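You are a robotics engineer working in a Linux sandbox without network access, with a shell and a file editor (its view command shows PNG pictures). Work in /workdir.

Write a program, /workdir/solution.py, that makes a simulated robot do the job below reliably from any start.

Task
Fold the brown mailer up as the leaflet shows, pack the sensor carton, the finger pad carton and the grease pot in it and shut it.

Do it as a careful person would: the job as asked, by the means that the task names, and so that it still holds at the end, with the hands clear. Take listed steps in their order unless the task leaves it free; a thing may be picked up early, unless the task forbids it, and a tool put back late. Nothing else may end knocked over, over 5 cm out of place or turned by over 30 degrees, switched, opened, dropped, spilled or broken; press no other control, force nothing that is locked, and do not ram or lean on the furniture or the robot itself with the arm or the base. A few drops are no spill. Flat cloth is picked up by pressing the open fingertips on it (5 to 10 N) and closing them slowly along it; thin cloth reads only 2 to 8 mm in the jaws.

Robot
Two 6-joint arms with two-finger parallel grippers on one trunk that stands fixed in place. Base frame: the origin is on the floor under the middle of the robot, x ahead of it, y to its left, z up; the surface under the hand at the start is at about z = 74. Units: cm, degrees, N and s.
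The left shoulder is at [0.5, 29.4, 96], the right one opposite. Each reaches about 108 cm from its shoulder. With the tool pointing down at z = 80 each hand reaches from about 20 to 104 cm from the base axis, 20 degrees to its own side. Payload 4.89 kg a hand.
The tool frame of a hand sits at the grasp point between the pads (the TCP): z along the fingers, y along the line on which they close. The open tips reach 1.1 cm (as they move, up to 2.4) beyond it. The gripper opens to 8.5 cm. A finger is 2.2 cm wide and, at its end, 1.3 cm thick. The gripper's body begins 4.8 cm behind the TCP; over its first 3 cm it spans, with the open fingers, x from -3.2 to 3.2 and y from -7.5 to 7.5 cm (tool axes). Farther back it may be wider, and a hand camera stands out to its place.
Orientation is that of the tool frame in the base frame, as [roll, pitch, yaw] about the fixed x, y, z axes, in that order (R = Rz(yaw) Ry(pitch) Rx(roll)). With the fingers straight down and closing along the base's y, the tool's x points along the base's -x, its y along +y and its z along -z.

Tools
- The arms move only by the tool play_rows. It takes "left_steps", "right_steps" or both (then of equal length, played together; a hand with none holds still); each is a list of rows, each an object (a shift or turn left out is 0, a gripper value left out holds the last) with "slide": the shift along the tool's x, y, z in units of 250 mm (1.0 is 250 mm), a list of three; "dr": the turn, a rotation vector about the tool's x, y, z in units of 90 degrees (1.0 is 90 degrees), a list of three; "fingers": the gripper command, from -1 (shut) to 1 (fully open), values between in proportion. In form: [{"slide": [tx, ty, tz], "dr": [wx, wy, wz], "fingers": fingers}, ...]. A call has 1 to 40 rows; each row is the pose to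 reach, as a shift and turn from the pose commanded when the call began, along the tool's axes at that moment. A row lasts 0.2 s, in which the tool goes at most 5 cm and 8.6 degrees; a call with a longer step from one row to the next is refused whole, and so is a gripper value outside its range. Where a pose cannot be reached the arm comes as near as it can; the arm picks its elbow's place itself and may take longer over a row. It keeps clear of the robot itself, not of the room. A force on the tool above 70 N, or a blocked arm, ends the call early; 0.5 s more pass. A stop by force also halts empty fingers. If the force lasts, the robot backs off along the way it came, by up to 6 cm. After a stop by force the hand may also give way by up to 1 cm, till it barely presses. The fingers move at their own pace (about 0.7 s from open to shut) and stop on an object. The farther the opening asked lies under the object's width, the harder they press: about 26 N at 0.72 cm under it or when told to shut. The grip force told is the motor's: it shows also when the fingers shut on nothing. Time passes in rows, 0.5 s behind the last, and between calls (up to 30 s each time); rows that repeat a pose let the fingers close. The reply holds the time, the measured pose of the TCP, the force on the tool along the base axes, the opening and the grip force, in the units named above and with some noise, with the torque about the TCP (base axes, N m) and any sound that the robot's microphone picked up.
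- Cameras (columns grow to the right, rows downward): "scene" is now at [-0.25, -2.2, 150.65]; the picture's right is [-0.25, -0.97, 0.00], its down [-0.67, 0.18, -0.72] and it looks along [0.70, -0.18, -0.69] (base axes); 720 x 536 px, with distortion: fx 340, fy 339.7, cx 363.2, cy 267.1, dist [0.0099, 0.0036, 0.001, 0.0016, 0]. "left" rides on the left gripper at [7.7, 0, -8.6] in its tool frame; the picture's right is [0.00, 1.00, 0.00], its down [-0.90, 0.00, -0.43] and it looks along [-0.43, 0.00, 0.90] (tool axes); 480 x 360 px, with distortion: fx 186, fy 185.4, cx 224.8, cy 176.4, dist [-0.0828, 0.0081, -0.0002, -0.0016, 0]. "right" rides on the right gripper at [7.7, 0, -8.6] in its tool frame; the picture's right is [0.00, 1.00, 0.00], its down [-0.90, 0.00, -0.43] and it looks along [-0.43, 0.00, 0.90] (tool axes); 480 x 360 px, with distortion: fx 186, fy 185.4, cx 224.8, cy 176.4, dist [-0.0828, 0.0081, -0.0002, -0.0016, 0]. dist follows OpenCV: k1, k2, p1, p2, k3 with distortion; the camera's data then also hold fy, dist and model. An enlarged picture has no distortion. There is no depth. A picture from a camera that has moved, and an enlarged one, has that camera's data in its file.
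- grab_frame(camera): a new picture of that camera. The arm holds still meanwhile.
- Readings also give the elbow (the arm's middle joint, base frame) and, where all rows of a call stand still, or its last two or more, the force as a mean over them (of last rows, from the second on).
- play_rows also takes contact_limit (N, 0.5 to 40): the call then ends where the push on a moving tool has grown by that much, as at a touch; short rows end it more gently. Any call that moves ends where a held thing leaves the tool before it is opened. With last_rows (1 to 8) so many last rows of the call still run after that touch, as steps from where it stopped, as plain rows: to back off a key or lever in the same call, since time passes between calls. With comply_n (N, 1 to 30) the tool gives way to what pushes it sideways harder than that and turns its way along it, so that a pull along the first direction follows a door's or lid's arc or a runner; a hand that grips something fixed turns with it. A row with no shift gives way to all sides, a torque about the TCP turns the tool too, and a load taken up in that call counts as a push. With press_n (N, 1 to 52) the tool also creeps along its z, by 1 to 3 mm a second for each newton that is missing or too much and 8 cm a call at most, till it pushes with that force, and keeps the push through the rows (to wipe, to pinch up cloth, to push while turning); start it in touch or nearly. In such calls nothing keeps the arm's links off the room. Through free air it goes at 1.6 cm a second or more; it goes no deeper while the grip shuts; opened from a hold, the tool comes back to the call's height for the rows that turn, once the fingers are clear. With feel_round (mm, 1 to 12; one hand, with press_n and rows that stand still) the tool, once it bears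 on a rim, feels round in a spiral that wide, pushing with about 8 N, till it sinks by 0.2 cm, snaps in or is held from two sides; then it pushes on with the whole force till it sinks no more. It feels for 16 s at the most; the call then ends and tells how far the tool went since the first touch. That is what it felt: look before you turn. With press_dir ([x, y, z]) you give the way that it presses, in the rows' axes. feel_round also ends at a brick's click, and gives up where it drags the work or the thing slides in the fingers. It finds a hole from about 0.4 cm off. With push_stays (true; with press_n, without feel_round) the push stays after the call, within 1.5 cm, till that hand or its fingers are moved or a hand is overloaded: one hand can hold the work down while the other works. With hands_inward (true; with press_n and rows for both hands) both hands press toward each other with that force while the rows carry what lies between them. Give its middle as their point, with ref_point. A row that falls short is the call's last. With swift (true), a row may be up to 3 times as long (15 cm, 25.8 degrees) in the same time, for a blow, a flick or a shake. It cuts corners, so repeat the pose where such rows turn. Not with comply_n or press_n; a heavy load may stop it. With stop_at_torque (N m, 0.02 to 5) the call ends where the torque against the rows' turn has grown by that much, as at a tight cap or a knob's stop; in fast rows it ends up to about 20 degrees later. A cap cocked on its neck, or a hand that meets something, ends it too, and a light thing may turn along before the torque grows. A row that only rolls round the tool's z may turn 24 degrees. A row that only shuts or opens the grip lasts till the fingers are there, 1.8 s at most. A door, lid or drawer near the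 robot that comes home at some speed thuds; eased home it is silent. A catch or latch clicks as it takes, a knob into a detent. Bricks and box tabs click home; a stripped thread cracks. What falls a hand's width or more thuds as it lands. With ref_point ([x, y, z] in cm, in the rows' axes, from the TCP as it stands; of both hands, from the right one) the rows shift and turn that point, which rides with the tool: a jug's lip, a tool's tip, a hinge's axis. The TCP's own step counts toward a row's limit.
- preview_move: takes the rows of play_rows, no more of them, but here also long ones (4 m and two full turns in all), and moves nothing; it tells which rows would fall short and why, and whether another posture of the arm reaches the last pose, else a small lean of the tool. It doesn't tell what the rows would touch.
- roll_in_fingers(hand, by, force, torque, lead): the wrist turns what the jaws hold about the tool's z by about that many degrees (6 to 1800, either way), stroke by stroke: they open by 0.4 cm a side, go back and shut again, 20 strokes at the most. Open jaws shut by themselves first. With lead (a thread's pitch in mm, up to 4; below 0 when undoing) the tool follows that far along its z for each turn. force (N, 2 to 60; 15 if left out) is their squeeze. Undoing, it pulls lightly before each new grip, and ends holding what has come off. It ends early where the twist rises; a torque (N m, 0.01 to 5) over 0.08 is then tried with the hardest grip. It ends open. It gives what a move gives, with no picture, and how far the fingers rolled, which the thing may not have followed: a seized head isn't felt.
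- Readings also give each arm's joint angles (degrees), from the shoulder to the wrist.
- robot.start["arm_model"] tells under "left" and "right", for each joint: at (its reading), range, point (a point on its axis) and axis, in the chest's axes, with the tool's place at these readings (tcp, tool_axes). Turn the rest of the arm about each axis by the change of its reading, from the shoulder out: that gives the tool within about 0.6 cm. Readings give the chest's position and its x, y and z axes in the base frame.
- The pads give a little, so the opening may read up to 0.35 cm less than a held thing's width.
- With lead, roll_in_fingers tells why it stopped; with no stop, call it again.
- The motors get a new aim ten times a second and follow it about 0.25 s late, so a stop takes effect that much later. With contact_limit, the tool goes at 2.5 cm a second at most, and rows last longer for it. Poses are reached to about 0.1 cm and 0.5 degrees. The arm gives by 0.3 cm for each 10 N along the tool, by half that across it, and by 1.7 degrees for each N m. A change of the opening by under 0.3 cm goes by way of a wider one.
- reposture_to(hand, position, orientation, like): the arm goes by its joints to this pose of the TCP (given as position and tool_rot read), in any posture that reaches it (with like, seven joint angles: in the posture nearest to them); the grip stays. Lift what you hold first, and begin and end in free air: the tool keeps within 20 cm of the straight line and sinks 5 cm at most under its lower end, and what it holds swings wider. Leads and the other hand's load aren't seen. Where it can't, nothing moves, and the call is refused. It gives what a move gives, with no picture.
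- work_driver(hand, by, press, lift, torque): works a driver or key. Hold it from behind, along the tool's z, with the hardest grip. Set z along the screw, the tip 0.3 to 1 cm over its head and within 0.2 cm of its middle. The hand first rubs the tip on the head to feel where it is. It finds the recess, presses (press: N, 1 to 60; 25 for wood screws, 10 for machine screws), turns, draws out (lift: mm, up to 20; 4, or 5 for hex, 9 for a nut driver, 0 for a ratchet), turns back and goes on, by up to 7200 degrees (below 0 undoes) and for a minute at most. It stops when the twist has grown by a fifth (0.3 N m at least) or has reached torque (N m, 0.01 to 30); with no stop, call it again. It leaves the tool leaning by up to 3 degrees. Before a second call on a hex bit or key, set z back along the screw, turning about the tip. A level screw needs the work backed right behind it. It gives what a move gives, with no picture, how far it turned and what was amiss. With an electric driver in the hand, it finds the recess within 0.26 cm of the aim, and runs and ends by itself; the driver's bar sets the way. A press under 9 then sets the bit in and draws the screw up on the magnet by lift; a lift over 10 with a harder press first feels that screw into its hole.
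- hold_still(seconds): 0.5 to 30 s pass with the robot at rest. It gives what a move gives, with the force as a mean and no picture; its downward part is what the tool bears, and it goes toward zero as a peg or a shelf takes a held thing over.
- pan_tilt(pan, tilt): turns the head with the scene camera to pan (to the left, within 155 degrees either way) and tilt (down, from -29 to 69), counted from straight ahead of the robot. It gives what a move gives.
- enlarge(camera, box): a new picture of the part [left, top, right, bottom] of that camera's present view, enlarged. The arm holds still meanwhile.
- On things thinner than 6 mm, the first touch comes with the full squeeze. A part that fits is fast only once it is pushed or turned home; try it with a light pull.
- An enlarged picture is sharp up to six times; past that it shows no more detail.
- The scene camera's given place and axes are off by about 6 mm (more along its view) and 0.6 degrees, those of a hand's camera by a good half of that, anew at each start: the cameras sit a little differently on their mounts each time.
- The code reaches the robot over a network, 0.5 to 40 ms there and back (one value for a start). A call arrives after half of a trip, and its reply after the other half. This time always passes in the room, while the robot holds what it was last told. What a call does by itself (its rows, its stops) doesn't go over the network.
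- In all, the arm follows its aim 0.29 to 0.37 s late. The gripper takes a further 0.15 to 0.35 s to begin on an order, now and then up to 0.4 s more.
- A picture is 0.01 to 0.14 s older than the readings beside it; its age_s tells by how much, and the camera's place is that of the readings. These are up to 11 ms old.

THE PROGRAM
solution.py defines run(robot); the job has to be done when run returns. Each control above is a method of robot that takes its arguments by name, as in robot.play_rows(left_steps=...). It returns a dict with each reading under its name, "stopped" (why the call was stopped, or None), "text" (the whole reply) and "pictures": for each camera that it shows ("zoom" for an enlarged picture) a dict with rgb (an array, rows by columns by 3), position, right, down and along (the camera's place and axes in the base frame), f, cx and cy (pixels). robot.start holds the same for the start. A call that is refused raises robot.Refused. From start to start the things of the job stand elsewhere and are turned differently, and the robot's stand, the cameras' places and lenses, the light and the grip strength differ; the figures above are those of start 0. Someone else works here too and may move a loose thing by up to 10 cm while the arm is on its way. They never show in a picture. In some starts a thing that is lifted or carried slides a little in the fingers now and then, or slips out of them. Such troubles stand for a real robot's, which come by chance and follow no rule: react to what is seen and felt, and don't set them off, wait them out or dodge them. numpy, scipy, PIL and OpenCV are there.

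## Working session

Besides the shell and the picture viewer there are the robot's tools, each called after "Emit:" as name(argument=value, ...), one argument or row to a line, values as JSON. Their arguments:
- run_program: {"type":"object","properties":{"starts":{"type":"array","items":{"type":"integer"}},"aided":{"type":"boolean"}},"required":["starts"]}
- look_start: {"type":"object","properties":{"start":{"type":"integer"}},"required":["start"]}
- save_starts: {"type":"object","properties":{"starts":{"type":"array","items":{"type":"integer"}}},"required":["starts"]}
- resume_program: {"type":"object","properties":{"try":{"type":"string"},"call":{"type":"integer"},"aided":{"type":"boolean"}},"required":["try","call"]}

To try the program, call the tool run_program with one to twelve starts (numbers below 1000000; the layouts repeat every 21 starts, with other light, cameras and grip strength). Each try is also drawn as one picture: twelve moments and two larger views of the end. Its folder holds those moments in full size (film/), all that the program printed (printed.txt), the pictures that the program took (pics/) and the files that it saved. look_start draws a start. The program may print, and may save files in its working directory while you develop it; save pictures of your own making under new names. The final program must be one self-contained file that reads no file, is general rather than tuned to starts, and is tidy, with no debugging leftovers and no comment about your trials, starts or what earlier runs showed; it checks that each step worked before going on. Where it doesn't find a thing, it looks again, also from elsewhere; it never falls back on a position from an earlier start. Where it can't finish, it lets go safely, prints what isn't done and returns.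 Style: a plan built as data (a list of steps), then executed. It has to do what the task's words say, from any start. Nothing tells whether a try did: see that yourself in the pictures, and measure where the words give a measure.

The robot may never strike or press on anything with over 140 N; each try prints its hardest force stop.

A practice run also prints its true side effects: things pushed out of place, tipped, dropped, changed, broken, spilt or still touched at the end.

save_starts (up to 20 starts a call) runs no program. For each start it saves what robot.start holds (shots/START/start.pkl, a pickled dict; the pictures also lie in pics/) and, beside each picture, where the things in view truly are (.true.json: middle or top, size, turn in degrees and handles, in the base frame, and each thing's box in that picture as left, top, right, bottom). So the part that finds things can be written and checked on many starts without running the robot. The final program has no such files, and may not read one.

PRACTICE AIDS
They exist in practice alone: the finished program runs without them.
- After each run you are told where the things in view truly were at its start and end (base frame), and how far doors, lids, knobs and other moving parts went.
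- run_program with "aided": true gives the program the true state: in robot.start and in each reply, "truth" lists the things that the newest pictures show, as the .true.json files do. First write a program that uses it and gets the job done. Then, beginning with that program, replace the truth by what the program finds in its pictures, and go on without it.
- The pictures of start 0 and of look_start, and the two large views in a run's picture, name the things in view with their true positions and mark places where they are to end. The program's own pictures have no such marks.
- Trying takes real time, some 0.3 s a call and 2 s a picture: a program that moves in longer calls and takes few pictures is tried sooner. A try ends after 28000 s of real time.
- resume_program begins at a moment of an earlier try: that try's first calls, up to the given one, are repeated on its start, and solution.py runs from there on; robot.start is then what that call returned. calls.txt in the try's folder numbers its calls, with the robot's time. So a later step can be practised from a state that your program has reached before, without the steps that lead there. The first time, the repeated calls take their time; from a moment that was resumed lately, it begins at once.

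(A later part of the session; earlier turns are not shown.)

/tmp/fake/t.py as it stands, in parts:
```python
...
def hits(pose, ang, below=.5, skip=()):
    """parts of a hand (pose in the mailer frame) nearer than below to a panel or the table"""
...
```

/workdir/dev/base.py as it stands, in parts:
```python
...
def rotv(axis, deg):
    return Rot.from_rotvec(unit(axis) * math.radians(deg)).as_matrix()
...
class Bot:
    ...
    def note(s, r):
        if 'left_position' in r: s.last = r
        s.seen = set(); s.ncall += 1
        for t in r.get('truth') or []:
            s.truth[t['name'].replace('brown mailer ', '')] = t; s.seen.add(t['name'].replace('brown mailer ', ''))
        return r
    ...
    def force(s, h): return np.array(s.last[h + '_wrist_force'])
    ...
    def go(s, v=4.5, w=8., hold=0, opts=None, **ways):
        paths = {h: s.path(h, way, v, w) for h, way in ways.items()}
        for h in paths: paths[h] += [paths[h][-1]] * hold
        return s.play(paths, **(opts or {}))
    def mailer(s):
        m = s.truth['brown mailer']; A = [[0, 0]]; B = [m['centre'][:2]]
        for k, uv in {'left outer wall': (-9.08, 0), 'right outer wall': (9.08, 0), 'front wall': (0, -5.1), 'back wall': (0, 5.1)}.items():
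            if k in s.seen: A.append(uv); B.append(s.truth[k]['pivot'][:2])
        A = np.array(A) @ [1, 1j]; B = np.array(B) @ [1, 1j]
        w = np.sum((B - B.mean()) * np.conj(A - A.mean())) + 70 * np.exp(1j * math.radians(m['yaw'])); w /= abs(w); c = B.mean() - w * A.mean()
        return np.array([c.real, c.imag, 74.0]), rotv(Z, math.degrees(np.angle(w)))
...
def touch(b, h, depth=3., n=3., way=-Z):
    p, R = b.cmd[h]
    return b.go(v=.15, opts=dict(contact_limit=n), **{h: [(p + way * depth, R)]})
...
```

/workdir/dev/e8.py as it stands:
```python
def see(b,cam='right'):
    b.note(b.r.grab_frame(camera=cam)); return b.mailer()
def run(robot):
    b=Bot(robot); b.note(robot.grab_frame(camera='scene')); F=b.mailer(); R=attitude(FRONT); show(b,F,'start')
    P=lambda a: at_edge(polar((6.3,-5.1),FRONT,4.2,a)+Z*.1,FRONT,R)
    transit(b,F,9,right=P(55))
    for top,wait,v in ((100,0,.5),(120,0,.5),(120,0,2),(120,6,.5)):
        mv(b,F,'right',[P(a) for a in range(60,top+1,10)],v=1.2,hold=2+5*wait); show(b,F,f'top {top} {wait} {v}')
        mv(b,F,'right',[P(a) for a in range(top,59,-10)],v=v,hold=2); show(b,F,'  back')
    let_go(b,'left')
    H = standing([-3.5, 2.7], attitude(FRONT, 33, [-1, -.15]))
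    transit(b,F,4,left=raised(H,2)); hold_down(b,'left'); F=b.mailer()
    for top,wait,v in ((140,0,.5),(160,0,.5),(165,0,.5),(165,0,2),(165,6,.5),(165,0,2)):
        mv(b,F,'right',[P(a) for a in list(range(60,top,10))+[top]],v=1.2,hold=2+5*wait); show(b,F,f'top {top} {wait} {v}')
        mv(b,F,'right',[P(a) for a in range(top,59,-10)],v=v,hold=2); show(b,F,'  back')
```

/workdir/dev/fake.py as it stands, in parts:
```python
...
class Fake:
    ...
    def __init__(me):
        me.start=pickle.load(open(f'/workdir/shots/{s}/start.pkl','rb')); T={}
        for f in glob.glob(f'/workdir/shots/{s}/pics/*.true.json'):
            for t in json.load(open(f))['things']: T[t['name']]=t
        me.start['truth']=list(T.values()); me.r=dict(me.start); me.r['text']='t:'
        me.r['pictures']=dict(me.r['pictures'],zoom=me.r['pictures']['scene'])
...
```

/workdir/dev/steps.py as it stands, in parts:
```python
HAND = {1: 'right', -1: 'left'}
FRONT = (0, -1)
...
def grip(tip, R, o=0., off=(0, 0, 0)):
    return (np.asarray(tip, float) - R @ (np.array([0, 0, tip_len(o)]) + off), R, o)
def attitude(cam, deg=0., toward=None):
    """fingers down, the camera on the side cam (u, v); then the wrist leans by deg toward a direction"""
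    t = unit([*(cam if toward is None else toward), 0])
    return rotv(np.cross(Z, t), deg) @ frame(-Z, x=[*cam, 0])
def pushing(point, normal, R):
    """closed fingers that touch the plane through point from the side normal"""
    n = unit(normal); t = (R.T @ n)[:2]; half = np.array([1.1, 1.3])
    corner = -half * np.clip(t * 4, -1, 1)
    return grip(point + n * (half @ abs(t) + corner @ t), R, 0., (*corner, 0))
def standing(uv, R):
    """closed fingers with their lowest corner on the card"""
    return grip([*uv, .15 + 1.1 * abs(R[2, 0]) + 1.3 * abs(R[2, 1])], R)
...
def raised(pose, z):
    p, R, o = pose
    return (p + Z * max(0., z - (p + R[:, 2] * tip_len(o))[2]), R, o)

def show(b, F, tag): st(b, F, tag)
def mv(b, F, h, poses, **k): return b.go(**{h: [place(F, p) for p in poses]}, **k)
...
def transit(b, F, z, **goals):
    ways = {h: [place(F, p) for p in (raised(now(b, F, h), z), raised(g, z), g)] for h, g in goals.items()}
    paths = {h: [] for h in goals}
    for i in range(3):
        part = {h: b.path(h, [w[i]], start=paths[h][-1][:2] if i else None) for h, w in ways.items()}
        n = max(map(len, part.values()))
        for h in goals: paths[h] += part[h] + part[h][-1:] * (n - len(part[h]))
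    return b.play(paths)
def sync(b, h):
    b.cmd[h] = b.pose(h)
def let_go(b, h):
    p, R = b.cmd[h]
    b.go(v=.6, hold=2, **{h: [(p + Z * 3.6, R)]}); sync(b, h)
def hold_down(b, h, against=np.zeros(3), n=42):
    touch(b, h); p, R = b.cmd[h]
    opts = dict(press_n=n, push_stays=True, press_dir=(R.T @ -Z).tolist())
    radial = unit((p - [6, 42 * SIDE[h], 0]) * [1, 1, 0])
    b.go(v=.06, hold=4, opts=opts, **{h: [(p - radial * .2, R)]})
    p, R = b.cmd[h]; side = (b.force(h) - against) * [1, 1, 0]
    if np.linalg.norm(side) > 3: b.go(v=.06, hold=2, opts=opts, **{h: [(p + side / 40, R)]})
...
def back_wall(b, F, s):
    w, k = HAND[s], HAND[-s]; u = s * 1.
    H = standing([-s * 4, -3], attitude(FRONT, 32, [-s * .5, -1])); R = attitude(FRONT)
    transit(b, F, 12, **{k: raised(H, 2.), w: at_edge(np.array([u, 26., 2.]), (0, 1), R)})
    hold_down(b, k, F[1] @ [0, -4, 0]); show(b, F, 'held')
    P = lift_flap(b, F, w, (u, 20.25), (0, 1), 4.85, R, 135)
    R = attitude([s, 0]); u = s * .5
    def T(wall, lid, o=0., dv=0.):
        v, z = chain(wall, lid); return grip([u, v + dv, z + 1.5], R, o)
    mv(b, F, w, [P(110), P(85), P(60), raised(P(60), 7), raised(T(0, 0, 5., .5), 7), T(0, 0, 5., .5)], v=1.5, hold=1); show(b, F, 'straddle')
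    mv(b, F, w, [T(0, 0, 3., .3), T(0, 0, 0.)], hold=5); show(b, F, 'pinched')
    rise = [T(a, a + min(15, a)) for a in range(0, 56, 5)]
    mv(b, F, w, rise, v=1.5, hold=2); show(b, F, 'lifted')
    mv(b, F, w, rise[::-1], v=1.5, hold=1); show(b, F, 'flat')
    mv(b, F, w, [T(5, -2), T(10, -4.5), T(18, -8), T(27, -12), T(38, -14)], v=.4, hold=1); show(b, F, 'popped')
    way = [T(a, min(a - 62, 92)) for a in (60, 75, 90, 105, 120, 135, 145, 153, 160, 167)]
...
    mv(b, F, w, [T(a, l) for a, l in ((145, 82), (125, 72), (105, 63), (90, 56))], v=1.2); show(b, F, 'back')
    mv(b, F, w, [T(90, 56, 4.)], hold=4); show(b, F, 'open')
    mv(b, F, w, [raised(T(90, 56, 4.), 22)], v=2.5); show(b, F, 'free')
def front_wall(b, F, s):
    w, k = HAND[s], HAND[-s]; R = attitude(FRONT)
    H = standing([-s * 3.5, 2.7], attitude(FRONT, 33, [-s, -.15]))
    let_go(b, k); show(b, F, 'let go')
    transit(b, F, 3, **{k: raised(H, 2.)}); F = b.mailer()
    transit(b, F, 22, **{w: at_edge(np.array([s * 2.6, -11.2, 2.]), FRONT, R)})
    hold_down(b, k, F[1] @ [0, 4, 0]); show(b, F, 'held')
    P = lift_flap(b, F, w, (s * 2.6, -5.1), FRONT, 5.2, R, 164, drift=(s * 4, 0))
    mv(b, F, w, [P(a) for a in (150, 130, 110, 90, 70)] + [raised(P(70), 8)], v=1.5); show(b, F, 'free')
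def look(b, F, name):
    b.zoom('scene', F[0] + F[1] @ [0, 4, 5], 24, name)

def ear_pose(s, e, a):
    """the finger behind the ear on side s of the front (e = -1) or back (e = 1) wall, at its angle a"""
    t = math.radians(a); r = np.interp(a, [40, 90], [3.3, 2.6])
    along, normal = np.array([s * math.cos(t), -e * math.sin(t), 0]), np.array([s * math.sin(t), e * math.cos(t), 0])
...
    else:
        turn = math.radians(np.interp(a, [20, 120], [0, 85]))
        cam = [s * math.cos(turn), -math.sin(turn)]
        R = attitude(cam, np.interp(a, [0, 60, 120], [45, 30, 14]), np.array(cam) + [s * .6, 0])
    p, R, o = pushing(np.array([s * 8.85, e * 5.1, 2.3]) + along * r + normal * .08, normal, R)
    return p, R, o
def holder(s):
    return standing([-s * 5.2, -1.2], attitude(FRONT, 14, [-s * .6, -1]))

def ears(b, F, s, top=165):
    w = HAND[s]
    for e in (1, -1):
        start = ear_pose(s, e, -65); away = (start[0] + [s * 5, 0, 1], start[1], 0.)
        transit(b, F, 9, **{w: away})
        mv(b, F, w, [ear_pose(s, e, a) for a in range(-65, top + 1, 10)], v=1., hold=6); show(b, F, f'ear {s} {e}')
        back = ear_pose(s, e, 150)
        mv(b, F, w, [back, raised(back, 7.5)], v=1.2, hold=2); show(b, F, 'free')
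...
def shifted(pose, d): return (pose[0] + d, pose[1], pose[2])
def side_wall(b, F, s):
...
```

```bash
cd /workdir && ./lg | sed -e 's/l:\[.*r:/r:/'
```

```text
/workdir/runs/016_start10
#1 99s start r:[13.78 -6.11 15.97] F[0.7 0.6 -0.4]  BW=83 FW=81 LBE=-38 LFE=-30 L=-33 RFE=-30 M=[65.8, -15.4, 74.1] -121.0 t0
CHECK {'gap': -0.5577412159019954, 'spare': 35.28217029813215, 'roll': 44.50865296098097}
#3 104s top 100 0 0.5 r:[6.30 -5.43 4.18] F[2.4 -4.2 1.2]  BW=83 FW=102 LBE=-38 LFE=-30 L=-33? RFE=-30 M=[65.8, -15.4, 74.1] -121.0 t0
CHECK {'gap': -0.5577412159019954, 'spare': 35.28217029813215, 'roll': 44.50865296098096}
#4 107s   back r:[6.27 -8.23 3.66] F[0.1 -1.3 0.5]  BW=83 FW=81 LBE=-38 LFE=-30 L=-33? RFE=-30 M=[65.8, -15.5, 74.1] -121.0 t0
CHECK {'gap': -1.6736323349734405, 'spare': 34.58838090851225, 'roll': 44.50865296098096}
```

```bash
cd /workdir && python3 - <<'EOF'
s=open('dev/e8.py').read()
a=s.index("    for top,wait,v in ((100"); z=s.index("    let_go")
s=s[:a]+s[z:]
s=s.replace("((140,0,.5),(160","((90,0,.5),(100,0,.5),(120,0,.5),(140,0,.5),(160")
open('dev/e8.py','w').write(s)
EOF
./mk dev/base.py dev/kin.py dev/model.py dev/steps.py dev/e8.py
```

```text
(no output)
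```

Emit:
resume_program(
  try="015_start10",
  call=35,
  aided=true,
)

```text
start 10: the program ran to its end; ended at 181 s after 26 calls; force stops 0; side effects: pack bench is still touched; spares box is still touched; picture: runs/017_start10/film.png
truly, at the start (base frame, cm): brown mailer middle [66.2, -15.5, 74.1], turned -122.0 degrees; sensor carton middle [94.8, -1.0, 75.1], turned -81.0 degrees; brown mailer inside top [66.5, -15.7, 74.2], turned -122.0 degrees; finger pad carton middle [87.6, 19.1, 75.0], turned 163.0 degrees; grease pot middle [69.8, -39.6, 75.2], turned -21.0 degrees; brown mailer right inner wall middle [57.0, -30.2, 74.1], turned to -0.0 degrees (shut 90.0, open 0.0); brown mailer right wall top middle [58.5, -27.8, 74.1], turned to -0.0 degrees (shut 90.0, open 0.0); brown mailer right outer wall middle [60.0, -25.4, 74.1], turned to -0.0 degrees (shut 90.0, open 0.0); brown mailer right back ear middle [66.7, -28.9, 74.1], turned to 0.0 degrees (shut 90.0, open 0.0); brown mailer right front ear middle [53.9, -20.9, 74.1], turned to -0.0 degrees (shut 90.0, open 0.0); brown mailer right lid wing middle [73.9, -32.3, 74.1], turned to 0.0 degrees (shut 90.0, open 0.0); brown mailer back wall middle [72.7, -19.6, 74.1], turned to -0.0 degrees (shut 90.0, open 0.0); brown mailer front wall middle [59.7, -11.4, 74.1], turned to 0.0 degrees (shut 90.0, open 0.0); brown mailer lid middle [79.1, -23.6, 74.1], turned to -0.0 degrees (shut 90.0, open 0.0); brown mailer left front ear middle [65.6, -2.2, 74.1], turned to -0.0 degrees (shut 90.0, open 0.0); brown mailer tuck flap middle [85.3, -27.5, 74.1], turned to -0.0 degrees (shut 90.0, open 0.0)
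truly, at the end (base frame, cm): brown mailer middle [65.7, -15.4, 74.1], turned -121.0 degrees; brown mailer inside top [66.1, -15.6, 74.2], turned -121.0 degrees; finger pad carton middle [87.6, 19.1, 75.0], turned 163.0 degrees; grease pot middle [69.8, -39.6, 75.2], turned -21.0 degrees; brown mailer back wall middle [70.4, -18.1, 76.7], turned to 82.6 degrees (shut 90.0, open 0.0); brown mailer right front ear middle [55.0, -21.2, 76.7], turned to -41.9 degrees (shut 90.0, open 0.0); brown mailer left back ear middle [77.0, -9.7, 76.3], turned to -37.7 degrees (shut 90.0, open 0.0); brown mailer left outer wall middle [71.7, -5.3, 74.1], turned to 0.0 degrees (shut 90.0, open 0.0); brown mailer front wall middle [61.6, -12.9, 76.6], turned to 97.0 degrees (shut 90.0, open 0.0); brown mailer lid middle [73.5, -20.0, 83.0], turned to -33.6 degrees (shut 90.0, open 0.0); brown mailer left wall top middle [73.2, -2.9, 74.1], turned to -0.0 degrees (shut 90.0, open 0.0); brown mailer left front ear middle [65.7, -3.2, 76.7], turned to -42.4 degrees (shut 90.0, open 0.0); brown mailer left lid wing middle [78.8, -11.3, 83.1], turned to 0.1 degrees (shut 90.0, open 0.0); brown mailer right outer wall middle [59.7, -25.4, 74.1], turned to 0.0 degrees (shut 90.0, open 0.0); brown mailer left inner wall middle [74.6, -0.5, 74.1], turned to -0.0 degrees (shut 90.0, open 0.0); brown mailer right wall top middle [58.3, -27.8, 74.1], turned to -0.0 degrees (shut 90.0, open 0.0)
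truly, parts that move: brown mailer right inner wall turns from 90 (shut) to 0 (open) degrees: -0 at the start, -0 to -0 on the way, -0 at the end; brown mailer right wall top turns from 90 (shut) to 0 (open) degrees: -0 at the start, -0 to -0 on the way, -0 at the end; brown mailer right outer wall turns from 90 (shut) to 0 (open) degrees: -0 at the start, -0 to -0 on the way, 0 at the end; brown mailer right back ear turns from 90 (shut) to 0 (open) degrees: 0 at the start, -38.2 to 0 on the way, -37.8 at the end; brown mailer right front ear turns from 90 (shut) to 0 (open) degrees: -0 at the start, -73.9 to -0 on the way, -41.9 at the end; brown mailer right lid wing turns from 90 (shut) to 0 (open) degrees: 0 at the start, 0 to 0 on the way, 0 at the end; brown mailer back wall turns from 90 (shut) to 0 (open) degrees: -0 at the start, -0 to 82.6 on the way, 82.6 at the end; brown mailer front wall turns from 90 (shut) to 0 (open) degrees: 0 at the start, 0 to 162.9 on the way, 97 at the end
```

```bash
cd /workdir && ./lg | sed -e 's/l:\[.*r:/r:/'
```

```text
/workdir/runs/017_start10
#1 99s start r:[13.78 -6.11 15.97] F[0.7 0.6 -0.4]  BW=83 FW=81 LBE=-38 LFE=-30 L=-33 RBE=-38 RFE=-30 M=[65.8, -15.4, 74.1] -121.0 t0
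#8 115s top 90 0 0.5 r:[6.38 -6.13 4.19] F[0.2 -1.4 0.0]  BW=83 FW=93 LBE=-38 LFE=-30 L=-34 RBE=-38? RFE=-30 M=[65.7, -15.3, 74.1] -121.0 t0
#9 117s   back r:[6.35 -8.21 3.68] F[-0.8 -0.0 0.3]  BW=83 FW=81 LBE=-38 LFE=-30 L=-34 RBE=-38? RFE=-30 M=[65.7, -15.3, 74.1] -121.0 t0
#10 119s top 100 0 0.5 r:[6.26 -5.37 4.19] F[-0.6 0.1 -0.2]  BW=83 FW=103 LBE=-38 LFE=-30 L=-34 RBE=-38? RFE=-30 M=[65.7, -15.3, 74.1] -121.0 t0
#11 122s   back r:[6.31 -8.16 3.67] F[-0.6 0.9 0.4]  BW=83 FW=81 LBE=-38 LFE=-30 L=-34 RBE=-38? RFE=-30 M=[65.7, -15.3, 74.1] -121.0 t0
#12 124s top 120 0 0.5 r:[6.34 -4.07 3.65] F[-0.2 -0.7 0.1]  BW=83 FW=122 LBE=-38 LFE=-30 L=-34 RBE=-38 RFE=-30 M=[65.7, -15.3, 74.1] -121.0 t0
#13 128s   back r:[6.27 -8.25 3.74] F[-0.1 -0.1 0.6]  BW=83 FW=81 LBE=-38 LFE=-30 L=-34 RBE=-38? RFE=-30 M=[65.7, -15.3, 74.1] -121.0 t0
#14 131s top 140 0 0.5 r:[6.24 -2.95 2.70] F[-0.4 -0.8 0.8]  BW=83 FW=143 LBE=-38 LFE=-30 L=-34 RBE=-38 RFE=-30 M=[65.7, -15.3, 74.1] -121.0 t0
#15 135s   back r:[6.30 -8.21 3.76] F[0.1 -0.3 -0.6]  BW=83 FW=81 LBE=-38 LFE=-30 L=-34 RBE=-38? RFE=-30 M=[65.7, -15.3, 74.1] -121.0 t0
#16 139s top 160 0 0.5 r:[6.29 -2.17 1.53] F[1.3 -3.2 4.4]  BW=83 FW=161 LBE=-38 LFE=-69 L=-34 RBE=-38 RFE=-69 M=[65.7, -15.3, 74.1] -121.0 t0
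#17 144s   back r:[6.29 -8.27 3.69] F[0.6 -0.6 -0.2]  BW=83 FW=87 LBE=-38 LFE=-33 L=-34 RBE=-38? RFE=-33 M=[65.7, -15.3, 74.1] -121.0 t0
#18 147s top 165 0 0.5 r:[6.29 -2.21 1.41] F[3.1 -5.4 7.5]  BW=83 FW=162 LBE=-38 LFE=-73 L=-34 RBE=-38 RFE=-73 M=[65.7, -15.3, 74.1] -121.0 t0
#19 153s   back r:[6.28 -7.79 3.80] F[-0.0 0.8 0.0]  BW=83 FW=92 LBE=-38 LFE=-36 L=-34 RBE=-38? RFE=-36 M=[65.7, -15.3, 74.1] -121.0 t0
#20 156s top 165 0 2 r:[6.24 -2.15 1.37] F[0.1 -9.3 9.2]  BW=83 FW=163 LBE=-38 LFE=-74 L=-34 RBE=-38 RFE=-74 M=[65.7, -15.4, 74.1] -121.0 t0
#21 159s   back r:[6.30 -7.91 3.92] F[-0.1 0.5 0.2]  BW=83 FW=94 LBE=-38 LFE=-38 L=-34 RBE=-38? RFE=-38 M=[65.7, -15.4, 74.1] -121.0 t0
#23 169s top 165 6 0.5 r:[6.22 -2.16 1.42] F[1.3 -3.8 7.8]  BW=83 FW=162 LBE=-38 LFE=-75 L=-34 RBE=-38 RFE=-74 M=[65.7, -15.4, 74.1] -121.0 t0
#24 175s   back r:[6.28 -7.80 3.88] F[-0.2 0.6 -0.6]  BW=83 FW=97 LBE=-38 LFE=-42 L=-34 RBE=-38? RFE=-42 M=[65.7, -15.4, 74.1] -121.0 t0
#25 178s top 165 0 2 r:[6.24 -2.18 1.38] F[4.0 -5.4 8.2]  BW=83 FW=163 LBE=-38 LFE=-74 L=-34 RBE=-38 RFE=-74 M=[65.7, -15.4, 74.1] -121.0 t0
#26 181s   back r:[6.31 -7.94 3.92] F[-1.0 0.9 0.2]  BW=83 FW=97 LBE=-38 LFE=-42 L=-34 RBE=-38? RFE=-42 M=[65.7, -15.4, 74.1] -121.0 t0
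```

```bash
cd /workdir
python3 - <<'EOF'
s=open('dev/steps.py').read()
s=s.replace("mv(b, F, w, way, v=1.2, hold=15); show(b, F, 'over')","mv(b, F, w, way, v=1.2, hold=2); dwell(b, 9); show(b, F, 'over')")
s=s.replace("R, 164, drift=(s * 4, 0))","R, 157, drift=(s * 4, 0)); dwell(b, 7)")
s=s.replace("def sync(","def dwell(b, t): b.note(b.r.hold_still(seconds=t))\ndef sync(")
s=s.replace("H = standing([-s * 4, -3], attitude(FRONT, 32, [-s * .5, -1]))","H = standing([-s * 4.5, -3], attitude(FRONT, 35, [-s * .7, -1]))")
s=s.replace("v=1., hold=6); show(b, F, f'ear {s} {e}')","v=1., hold=15); show(b, F, f'ear {s} {e}')")
s+='''
def aside(s): return grip([s * 17, -8, 14], attitude(FRONT))
def swap(b, F, s, against=(0, 0, 0)):
    """the hand of side s works next, the other one holds"""
    let_go(b, HAND[s]) if b.force(HAND[s])[2] > 10 else None
    transit(b, F, 8, **{HAND[s]: aside(s)})
    b.note(b.r.grab_frame(camera='scene')); F = b.mailer()
    transit(b, F, 8, **{HAND[-s]: raised(holder(s), 1.6)})
    hold_down(b, HAND[-s], F[1] @ against); F = b.mailer(); show(b, F, 'held')
    return F
'''
open('dev/steps.py','w').write(s)
EOF
cat > dev/e7.py <<'EOF'
def run(robot):
    b=Bot(robot); F=b.mailer()
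    back_wall(b,F,1); F=b.mailer()
    front_wall(b,F,1); let_go(b,'left')
    F=swap(b,F,1); ears(b,F,1); look(b,F,'a')
    transit(b,F,8,right=aside(1))
    F=swap(b,F,-1); ears(b,F,-1); look(b,F,'b')
    side_wall(b,b.mailer(),-1); look(b,F,'c')
EOF
./mk dev/base.py dev/kin.py dev/model.py dev/steps.py dev/e7.py && python3 dev/fake.py 10
```

```text
Traceback (most recent call last):
  File "/workdir/dev/fake.py", line 32, in <module>
    m.run(Fake()); print('dry run ok'); os.system('grep CHECK /tmp/fake/log.txt')
    ~~~~~^^^^^^^^
  File "/workdir/solution.py", line 377, in run
    F=swap(b,F,-1); ears(b,F,-1); look(b,F,'b')
                    ~~~~^^^^^^^^
  File "/workdir/solution.py", line 333, in ears
    transit(b, F, 9, **{w: away})
    ~~~~~~~^^^^^^^^^^^^^^^^^^^^^^
  File "/workdir/solution.py", line 248, in transit
    return b.play(paths)
           ~~~~~~^^^^^^^
  File "/workdir/solution.py", line 47, in play
    if w['gap'] < -1 or w['spare'] < 0 or w['roll'] > 175: raise RuntimeError(str(w))
                                                           ^^^^^^^^^^^^^^^^^^^^^^^^^^
RuntimeError: {'gap': 13.091954283017497, 'spare': -0.6840458202129014, 'roll': 115.36994236871445}
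```

```bash
cd /workdir && sed -i 's/start\[0\] + \[s \* 5, 0, 1\]/start[0] + [s * 2.5, 0, .5]/' dev/steps.py && cat > dev/t4.py <<'EOF'
s=1
base={'back wall':88,'lid':-33,'tuck flap':36,'front wall':90,'left back ear':-42,'right back ear':-42,'left front ear':-30,'right front ear':-30}
for e in (1,-1):
  st_=ear_pose(s,e,-65); away=(st_[0]+[s*2.5,0,.5],st_[1],0.)
  for z in (0,5,7,9): print(e,z,hits(raised(away,z),base,.6))
  print(hits(st_,base,.6))
  for z in (4,7.5,9): print(hits(raised(ear_pose(s,e,150),z),base,.6))
EOF
./dt dev/t4.py; ./mk dev/base.py dev/kin.py dev/model.py dev/steps.py dev/e7.py && python3 dev/fake.py 10
```

```text
1 0 [('pad+', 'right back ear', -0.24)]
1 5 []
1 7 [('pad+', 'right lid wing', -0.08)]
1 9 [('pad+', 'right lid wing', -0.69), ('pad-', 'right lid wing', -0.12)]
[('palm', 'right lid wing', 0.37), ('block', 'right lid wing', 0.12), ('pad+', 'right back ear', 0.18), ('heel+', 'right lid wing', 0.2), ('link+', 'right lid wing', -0.16)]
[]
[]
[]
-1 0 [('pad-', 'right front ear', 0.06)]
-1 5 [('pad-', 'right front ear', 0.26)]
-1 7 []
-1 9 []
[]
[]
[]
[]Traceback (most recent call last):
  File "/workdir/dev/fake.py", line 32, in <module>
    m.run(Fake()); print('dry run ok'); os.system('grep CHECK /tmp/fake/log.txt')
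    ~~~~~^^^^^^^^
  File "/workdir/solution.py", line 377, in run
    F=swap(b,F,-1); ears(b,F,-1); look(b,F,'b')
                    ~~~~^^^^^^^^
  File "/workdir/solution.py", line 333, in ears
    transit(b, F, 9, **{w: away})
    ~~~~~~~^^^^^^^^^^^^^^^^^^^^^^
  File "/workdir/solution.py", line 248, in transit
    return b.play(paths)
           ~~~~~~^^^^^^^
  File "/workdir/solution.py", line 47, in play
    if w['gap'] < -1 or w['spare'] < 0 or w['roll'] > 175: raise RuntimeError(str(w))
                                                           ^^^^^^^^^^^^^^^^^^^^^^^^^^
RuntimeError: {'gap': 12.413130048137054, 'spare': -0.18311378789856292, 'roll': 113.4361831327644}
```

```bash
cd /workdir && python3 - <<'EOF'
s=open('dev/steps.py').read()
a=s.index("def ear_pose("); z=s.index("def holder(")
s=s[:a]+'''def ear_pose(s, e, a):
    """the finger behind the ear on side s of the front (e = -1) or back (e = 1) wall, at its angle a"""
    t = math.radians(a); r = np.interp(a, [40, 90], [3.3, 2.6])
    along, normal = np.array([s * math.cos(t), -e * math.sin(t), 0]), np.array([s * math.sin(t), e * math.cos(t), 0])
    if e < 0: R = attitude([s, -1.], np.interp(a, [90, 150], [0, 8]), [s, 0])
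    else:
        turn = math.radians(np.interp(a, [20, 120], [10, 85]))
        cam = [s * math.cos(turn), -math.sin(turn)]
        R = attitude(cam, np.interp(a, [0, 60, 120], [42, 30, 14]), np.array(cam) + [s * .6, 0])
    return pushing(np.array([s * 8.85, e * 5.1, 2.3]) + along * r + normal * .08, normal, R)
def ear_way(s, e, top):
    first = ear_pose(s, e, 10)
    way = [shifted(first, [s * du, e * dv, 0]) for du, dv in (((3.5, 5.7), (-1.1, 5.3), (-.2, 2.5)) if e > 0 else ((-1.2, 5.6), (-.2, 2.5)))]
    return way + [ear_pose(s, e, a) for a in list(range(10, top, 10)) + [top]]
'''+s[z:]
a=s.index("        start = ear_pose(s, e, -65)"); z=s.index("        back = ear_pose")
s=s[:a]+'''        way = ear_way(s, e, top)
        transit(b, F, 8, **{w: way[0]})
        mv(b, F, w, way[1:], v=1.2, hold=2); dwell(b, 4); show(b, F, f'ear {s} {e}')
'''+s[z:]
s+='''
def drag(b, F, h, goal, yaw, n=14):
    G = (np.array([*goal, 74.]), rotv(Z, yaw)); P = grip([0, 0, .15], attitude(FRONT), 8.5)
    transit(b, F, 12, **{h: raised(P, 1.)}); touch(b, h); p, R = b.cmd[h]
    opts = dict(press_n=n, press_dir=(R.T @ -Z).tolist())
    b.go(hold=3, opts=opts, **{h: [(p, R)]}); p, R = b.cmd[h]; show(b, F, 'pressed')
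    T = G[1] @ F[1].T
    b.go(v=1.2, w=5, hold=1, opts=opts, **{h: [(G[0] + T @ (p - F[0]), T @ R)]}); show(b, G, 'dragged')
    let_go(b, h); show(b, G, 'free')
'''
open('dev/steps.py','w').write(s)
s=open('dev/e7.py').read()
s=s.replace("    back_wall(b,F,1); F","    transit(b,F,25,left=aside(-1)); drag(b,F,'right',(64,-16),-112); transit(b,F,12,right=aside(1)); b.note(robot.grab_frame(camera='scene')); F=b.mailer()\n    back_wall(b,F,1); F")
open('dev/e7.py','w').write(s)
s=open('dev/fake.py').read()
s=s.replace("me.r=dict(me.start);","\n        if len(sys.argv)>2:\n            x,y,a=map(float,sys.argv[2:5]); me.start['truth']=[dict(name='brown mailer',centre=[x,y,74.1],yaw=a,tilt=0)]\n        me.r=dict(me.start);")
open('dev/fake.py','w').write(s)
EOF
cat > dev/t4.py <<'EOF'
s=1
for be in (-45,-30):
  base={'back wall':88,'lid':-33,'tuck flap':36,'front wall':90,'left back ear':be,'right back ear':be,'left front ear':be+10,'right front ear':be+10}
  for e in (1,-1):
    way=ear_way(s,e,165)
    for z in (0,4,6,8): print(e,z,hits(raised(way[0],z),base,.6))
    for w in way[1:4]: print('  ',hits(w,base,.6))
EOF
./dt dev/t4.py; ./mk dev/base.py dev/kin.py dev/model.py dev/steps.py dev/e7.py && python3 dev/fake.py 10 64 -16 -112
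```

```text
1 0 []
1 4 []
1 6 []
1 8 []
   [('block', 'right lid wing', 0.26)]
   [('pad+', 'right back ear', -0.38), ('pad-', 'right back ear', -0.18)]
   [('pad-', 'right back ear', 0.46)]
-1 0 []
-1 4 []
-1 6 []
-1 8 []
   [('pad-', 'right front ear', -0.14)]
   [('pad+', 'right front ear', -0.64), ('pad-', 'right front ear', 0.55)]
   [('pad+', 'right front ear', -0.32)]
1 0 []
1 4 []
1 6 []
1 8 []
   [('block', 'right lid wing', 0.26)]
   [('pad+', 'right back ear', -0.63)]
   [('pad+', 'right back ear', 0.58), ('pad-', 'right back ear', -0.19)]
-1 0 []
-1 4 []
-1 6 []
-1 8 []
   []
   [('pad+', 'right front ear', -0.34), ('pad-', 'right front ear', -0.43)]
   [('pad+', 'right front ear', -0.72), ('pad-', 'right front ear', -0.09)]
CHECK {'gap': 0.15123578908204127, 'spare': 34.52423341103082, 'roll': 36.340222814495675}
CHECK {'gap': 0.41128822416778754, 'spare': 34.214052275471055, 'roll': 35.39516623599025}
CHECK {'gap': 0.3729618916384061, 'spare': 13.099207104351194, 'roll': 8.280308117536643}
CHECK {'gap': 0.6546347090515898, 'spare': 13.291395601813292, 'roll': 7.881149532487288}
CHECK {'gap': 0.9816670980456996, 'spare': 13.450399375223782, 'roll': 7.5171917017933865}
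dry run ok
```

Emit:
run_program(
  starts=[10],
  aided=true,
)

```text
start 10: the program ran to its end; ended at 271 s after 108 calls; force stops 0; side effects: spares box is still touched; picture: runs/018_start10/film.png
truly, at the start (base frame, cm): brown mailer middle [66.2, -15.5, 74.1], turned -122.0 degrees; sensor carton middle [94.8, -1.0, 75.1], turned -81.0 degrees; brown mailer inside top [66.5, -15.7, 74.2], turned -122.0 degrees; finger pad carton middle [87.6, 19.1, 75.0], turned 163.0 degrees; grease pot middle [69.8, -39.6, 75.2], turned -21.0 degrees; brown mailer right inner wall middle [57.0, -30.2, 74.1], turned to -0.0 degrees (shut 90.0, open 0.0); brown mailer right wall top middle [58.5, -27.8, 74.1], turned to -0.0 degrees (shut 90.0, open 0.0); brown mailer right outer wall middle [60.0, -25.4, 74.1], turned to -0.0 degrees (shut 90.0, open 0.0); brown mailer right back ear middle [66.7, -28.9, 74.1], turned to 0.0 degrees (shut 90.0, open 0.0); brown mailer right front ear middle [53.9, -20.9, 74.1], turned to -0.0 degrees (shut 90.0, open 0.0); brown mailer right lid wing middle [73.9, -32.3, 74.1], turned to 0.0 degrees (shut 90.0, open 0.0); brown mailer back wall middle [72.7, -19.6, 74.1], turned to -0.0 degrees (shut 90.0, open 0.0); brown mailer front wall middle [59.7, -11.4, 74.1], turned to 0.0 degrees (shut 90.0, open 0.0); brown mailer lid middle [79.1, -23.6, 74.1], turned to -0.0 degrees (shut 90.0, open 0.0); brown mailer left front ear middle [65.6, -2.2, 74.1], turned to -0.0 degrees (shut 90.0, open 0.0); brown mailer tuck flap middle [85.3, -27.5, 74.1], turned to -0.0 degrees (shut 90.0, open 0.0)
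truly, at the end (base frame, cm): brown mailer middle [63.3, -15.0, 74.1], turned -119.0 degrees; sensor carton middle [94.8, -1.0, 75.1], turned -81.0 degrees; brown mailer inside top [63.7, -15.2, 74.2], turned -119.0 degrees; finger pad carton middle [87.6, 19.1, 75.0], turned 163.0 degrees; grease pot middle [69.8, -39.6, 75.2], turned -21.0 degrees; brown mailer right front ear middle [55.9, -21.5, 76.9], turned to 79.3 degrees (shut 90.0, open 0.0); brown mailer right back ear middle [62.1, -24.4, 77.0], turned to 90.6 degrees (shut 90.0, open 0.0); brown mailer right outer wall middle [57.7, -25.3, 74.1], turned to 0.1 degrees (shut 90.0, open 0.0); brown mailer front wall middle [58.5, -12.3, 76.6], turned to 80.3 degrees (shut 90.0, open 0.0); brown mailer back wall middle [68.3, -17.8, 76.6], turned to 76.8 degrees (shut 90.0, open 0.0); brown mailer left back ear middle [70.7, -9.0, 77.0], turned to 90.4 degrees (shut 90.0, open 0.0); brown mailer left front ear middle [64.7, -5.6, 76.9], turned to 89.0 degrees (shut 90.0, open 0.0); brown mailer right wall top middle [56.3, -27.7, 74.1], turned to 0.4 degrees (shut 90.0, open 0.0); brown mailer left lid wing middle [77.2, -11.1, 82.5], turned to 0.2 degrees (shut 90.0, open 0.0); brown mailer left outer wall middle [69.0, -4.8, 74.1], turned to 0.0 degrees (shut 90.0, open 0.0); brown mailer right inner wall middle [55.0, -30.1, 74.1], turned to -0.0 degrees (shut 90.0, open 0.0)
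truly, parts that move: brown mailer right inner wall turns from 90 (shut) to 0 (open) degrees: -0 at the start, -0 to -0 on the way, -0 at the end; brown mailer right wall top turns from 90 (shut) to 0 (open) degrees: -0 at the start, -0.1 to 0.4 on the way, 0.4 at the end; brown mailer right outer wall turns from 90 (shut) to 0 (open) degrees: -0 at the start, -0 to 0.3 on the way, 0.1 at the end; brown mailer right back ear turns from 90 (shut) to 0 (open) degrees: 0 at the start, -42.7 to 156.3 on the way, 90.6 at the end; brown mailer right front ear turns from 90 (shut) to 0 (open) degrees: -0 at the start, -51.2 to 159.1 on the way, 79.3 at the end; brown mailer right lid wing turns from 90 (shut) to 0 (open) degrees: 0 at the start, 0 to 0.3 on the way, 0.2 at the end; brown mailer back wall turns from 90 (shut) to 0 (open) degrees: -0 at the start, -0 to 162.4 on the way, 76.8 at the end; brown mailer front wall turns from 90 (shut) to 0 (open) degrees: 0 at the start, 0 to 155.3 on the way, 80.3 at the end
```

```bash
cd /workdir && ./lg | grep -v edge | cut -c1-240
```

```text
/workdir/runs/018_start10
#21 52s flat l:[-4.42 -3.07 0.73] F[-0.7 -1.5 40.7] r:[0.50 20.27 1.59] F[0.0 -1.6 2.8]  BW=1 L=-2 TF=90 M=[64.5, -15.5, 74.1] -117.0 t0
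#22 55s popped l:[-4.42 -3.07 0.73] F[0.6 -4.7 42.7] r:[0.73 19.71 2.60] F[2.9 17.9 1.0]  BW=6 L=-4 TF=90 M=[64.2, -15.4, 74.1] -118.0 t0
#24 70s over l:[-4.42 -3.07 0.73] F[0.2 -1.5 41.6] r:[0.36 -0.24 13.14] F[-3.2 -0.6 7.2]  BW=162 LBE=-76 L=-73 TF=1 M=[64.1, -15.3, 74.1] -118.0 t0
#25 73s back l:[-4.42 -3.07 0.73] F[1.0 -2.6 40.6] r:[0.49 10.73 14.97] F[-0.3 0.1 -1.1]  BW=85 LBE=-43 L=-30 TF=34 M=[64.1, -15.3, 74.1] -118.0 t0
#26 75s open l:[-4.42 -3.07 0.73] F[-1.3 -2.8 41.7] r:[0.52 10.72 15.08] F[0.2 0.2 1.7]  BW=85 LBE=-43 L=-35 TF=35 M=[64.1, -15.3, 74.1] -118.0 t0
#27 76s free l:[-4.42 -3.07 0.73] F[-0.4 -2.5 41.2] r:[0.43 10.67 21.96] F[-0.7 0.3 -0.3]  BW=85 LBE=-43 L=-35 TF=35 M=[64.1, -15.3, 74.1] -118.0 t0
#28 78s let go l:[-4.33 -2.67 2.18] F[0.5 -0.2 0.5] r:[0.23 11.28 21.96] F[-0.3 0.1 0.5]  BW=85 LBE=-43 L=-35 TF=35 M=[64.0, -15.3, 74.1] -118.0 t0
#33 91s held l:[-3.55 2.75 0.47] F[1.1 0.9 44.1] r:[2.43 -12.31 2.06] F[0.7 -0.1 -0.4]  BW=85 LBE=-43 L=-35 RBE=-43 TF=35? M=[64.0, -15.3, 74.1] -118.0 t0
#36 98s 42 -0.14 l:[-3.55 2.74 0.48] F[1.2 0.9 41.4] r:[2.70 -10.04 3.34] F[0.7 -8.6 4.0]  BW=85 FW=40 LBE=-43 L=-35 RBE=-43? TF=35? M=[64.1, -15.4, 74.1] -117.0 t0
#37 104s top 157 l:[-3.55 2.74 0.48] F[2.5 1.5 42.8] r:[6.53 -2.39 2.02] F[0.6 -5.4 8.3]  BW=85 FW=153 LBE=-43 LFE=-34 L=-35 RBE=-43 RFE=-34 TF=35? M=[64.1, -15.4, 74.1] -117.0 t0
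#39 114s free l:[-3.56 2.75 0.47] F[2.0 1.2 42.2] r:[2.62 -7.66 7.92] F[-0.2 -0.5 -0.5]  BW=85 FW=92 LBE=-43 LFE=-26 L=-35 RBE=-43? RFE=-26 TF=35? M=[64.1, -15.4, 74.1] -117.0 t0
#46 128s held l:[-5.22 -1.23 0.34] F[-0.4 -2.2 41.1] r:[16.76 -8.32 13.85] F[-0.3 -0.1 -0.5]  BW=85 FW=92 LBE=-43 LFE=-26 L=-36 RBE=-43? RFE=-26 TF=35? M=[63.9, -15.3, 74.1] -117.0 t0
#49 143s ear 1 1 l:[-5.22 -1.21 0.34] F[0.0 -1.3 40.2] r:[7.28 3.15 1.78] F[-0.3 -1.3 0.5]  BW=83 FW=92 LBE=-43 LFE=-26 L=-36? RBE=156 RFE=-26 TF=35? M=[63.9, -15.3, 74.1] -117.0 t0
#50 145s free l:[-5.22 -1.21 0.34] F[-0.4 -1.2 40.6] r:[8.10 2.61 7.23] F[0.4 -0.2 -0.4]  BW=83 FW=92 LBE=-43 LFE=-26 L=-36 RBE=91 RFE=-26 TF=35? M=[63.9, -15.3, 74.1] -117.0 t0
#53 157s ear 1 -1 l:[-5.23 -1.19 0.34] F[-1.0 -0.3 40.9] r:[6.47 -2.74 1.97] F[0.4 -0.1 0.4]  BW=83 FW=82 LBE=-42 LFE=-26 L=-36? RBE=91 RFE=159 TF=35? M=[63.9, -15.3, 74.1] -117.0 t0
#54 160s free l:[-5.23 -1.19 0.34] F[-0.4 -0.3 40.8] r:[6.72 -2.18 7.22] F[0.2 -0.1 0.0]  BW=83 FW=80 LBE=-42 LFE=-26 L=-36? RBE=91 RFE=92 TF=35? M=[63.9, -15.3, 74.1] -117.0 t0
#63 176s held l:[-16.68 -8.05 13.96] F[-0.6 0.7 -0.2] r:[5.12 -0.73 0.34] F[1.2 -1.5 40.7]  BW=83 FW=88 LBE=-42? LFE=-26 L=-36 RBE=91 RFE=80 TF=35? M=[63.3, -15.0, 74.1] -119.0 t0
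#66 191s ear -1 1 l:[-7.25 3.37 1.76] F[-0.5 -0.6 -0.1] r:[5.11 -0.73 0.35] F[1.0 -1.8 41.2]  BW=78 FW=88 LBE=157 LFE=-26 L=-36? RBE=91 RFE=80 TF=35? M=[63.3, -15.0, 74.1] -119.0 t0
#67 193s free l:[-8.00 2.89 7.33] F[-0.2 0.1 -0.2] r:[5.11 -0.73 0.35] F[0.9 -1.4 40.9]  BW=77 FW=88 LBE=92 LFE=-26 L=-36 RBE=91 RFE=80 TF=35? M=[63.3, -15.0, 74.1] -119.0 t0
#70 206s ear -1 -1 l:[-6.48 -2.52 2.13] F[-0.1 -0.5 0.5] r:[5.11 -0.72 0.35] F[0.3 -1.2 41.6]  BW=77 FW=82 LBE=92 LFE=153 L=-36? RBE=91 RFE=79 TF=35? M=[63.3, -15.0, 74.1] -119.0 t0
#71 208s free l:[-6.79 -1.92 7.30] F[-0.5 0.2 -0.2] r:[5.11 -0.72 0.35] F[0.5 -0.4 41.2]  BW=77 FW=80 LBE=92 LFE=89 L=-36? RBE=91 RFE=79 TF=35? M=[63.3, -15.0, 74.1] -119.0 t0
#80 222s 42 -0.94 l:[-18.77 -2.35 3.39] F[-0.9 0.1 -0.6] r:[5.10 -0.71 0.35] F[1.0 -0.5 42.2]  BW=77 FW=80 LBE=92 LFE=89 L=-36? RBE=91 RFE=79 TF=35? M=[63.3, -15.0, 74.1] -119.0 t0
#88 236s 42 -1.40 l:[-18.30 -2.28 3.32] F[-0.3 0.9 -0.4] r:[5.10 -0.71 0.35] F[1.5 0.2 40.8]  BW=77 FW=80 LBE=91 LFE=89 L=-36? RBE=91 RFE=79 TF=35? M=[63.3, -15.0, 74.1] -119.0 t0
#96 249s 42 -1.39 l:[-18.17 -2.15 3.31] F[0.0 0.1 0.8] r:[5.10 -0.69 0.35] F[0.0 -0.9 41.6]  BW=77 FW=80 LBE=91 LFE=89 L=-36? RBE=91 RFE=79 TF=35? M=[63.3, -15.0, 74.1] -119.0 t0
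#97 253s up l:[-11.87 0.10 8.02] F[0.5 -0.3 0.8] r:[5.10 -0.69 0.35] F[1.6 -0.2 41.7]  BW=77 FW=80 LBE=91 LFE=89 L=-36? RBE=91 RFE=79 TF=35? M=[63.3, -15.0, 74.1] -119.0 t0
#98 255s opened l:[-13.79 0.19 6.06] F[-0.6 -0.2 0.5] r:[5.10 -0.69 0.35] F[0.9 -0.8 41.2]  BW=77 FW=80 LBE=91 LFE=89 L=-36? RBE=91 RFE=79 TF=35? M=[63.3, -15.0, 74.1] -119.0 t0
#99 257s over l:[-8.07 0.18 5.59] F[-0.4 -1.0 -0.6] r:[5.10 -0.69 0.35] F[-0.5 -0.2 40.6]  BW=77 FW=80 LBE=91 LFE=89 L=-36? RBE=91 RFE=79 TF=35? M=[63.3, -15.0, 74.1] -119.0 t0
#100 259s straddle (3.3, 35, 5) l:[-7.11 0.20 4.89] F[-0.6 0.9 0.7] r:[5.10 -0.69 0.35] F[0.4 -1.3 41.3]  BW=77 FW=80 LBE=91 LFE=89 L=-36? RBE=91 RFE=79 TF=35? M=[63.3, -15.0, 74.1] -119.0 t0
CHECK {'gap': 0.9801160840073264, 'spare': 14.261820765346542, 'roll': 9.810467027618328}
#101 260s straddle (3.0, 15, 4.3) l:[-7.07 0.18 3.62] F[-0.1 0.4 0.0] r:[5.10 -0.69 0.35] F[-0.3 -1.5 41.2]  BW=77 FW=80 LBE=91 LFE=87 L=-36? RBE=91 RFE=79 TF=35? M=[63.3, -15.0, 74.1] -119.0 t0
CHECK {'gap': -0.33004248626969046, 'spare': 13.355468210345023, 'roll': 2.2898379734259353}
#102 262s straddle (2.4, 0, 3.3) l:[-7.57 0.25 2.45] F[0.6 -0.2 -0.5] r:[5.09 -0.69 0.35] F[-0.7 -0.6 40.2]  BW=77 FW=80 LBE=91 LFE=89 L=-36? RBE=91 RFE=79 TF=35? M=[63.4, -15.0, 74.1] -119.0 t0
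CHECK {'gap': -0.08288200047823446, 'spare': 13.4788320930693, 'roll': 0.514189059162306}
#103 263s straddle (2.1, 0, 2.2) l:[-8.08 0.19 2.12] F[-0.3 0.1 0.6] r:[5.10 -0.69 0.35] F[1.1 0.4 40.5]  BW=77 FW=80 LBE=91 LFE=89 L=-36? RBE=91 RFE=79 TF=35? M=[63.4, -15.0, 74.1] -119.0 t0
CHECK {'gap': 0.24781696645565798, 'spare': 13.574994159526483, 'roll': 0.1461868353798205}
#104 264s straddle (2.0, 0, 1.2) l:[-8.57 0.19 2.02] F[0.7 -0.8 -0.3] r:[5.10 -0.69 0.35] F[0.3 0.1 40.9]  BW=77 FW=80 LBE=91 LFE=89 L=-36? RBE=91 RFE=79 TF=35? M=[63.4, -15.0, 74.1] -119.0 t0
CHECK {'gap': 0.44516857773096086, 'spare': 13.624578788842541, 'roll': 0.05271069636967936}
#105 267s squeezed l:[-8.84 0.18 1.99] F[-0.5 2.1 -0.6] r:[5.09 -0.69 0.35] F[0.2 -1.4 41.6]  BW=77 FW=80 LBE=90 LFE=90 L=-36? RBE=91 RFE=79 TF=35? M=[63.4, -15.0, 74.1] -119.0 t0
CHECK {'gap': 0.43456457655430136, 'spare': 13.628419201174324, 'roll': 0.05271069636967936}
#106 269s opened l:[-8.83 0.13 2.18] F[-0.8 0.9 -0.2] r:[5.10 -0.69 0.35] F[0.6 0.7 40.5]  BW=77 FW=80 LBE=90 LFE=89 L=-36? RBE=91 RFE=79 TF=35? M=[63.3, -15.0, 74.1] -119.0 t0
CHECK {'gap': 0.883485316335989, 'spare': 12.601593666747505, 'roll': 0.05271069636967936}
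#107 271s free l:[-8.97 0.02 9.23] F[0.5 0.3 -0.2] r:[5.10 -0.70 0.35] F[0.9 0.0 41.0]  BW=77 FW=80 LBE=90 LFE=89 L=-36? RBE=91 RFE=79 TF=35? M=[63.3, -15.0, 74.1] -119.0 t0
```

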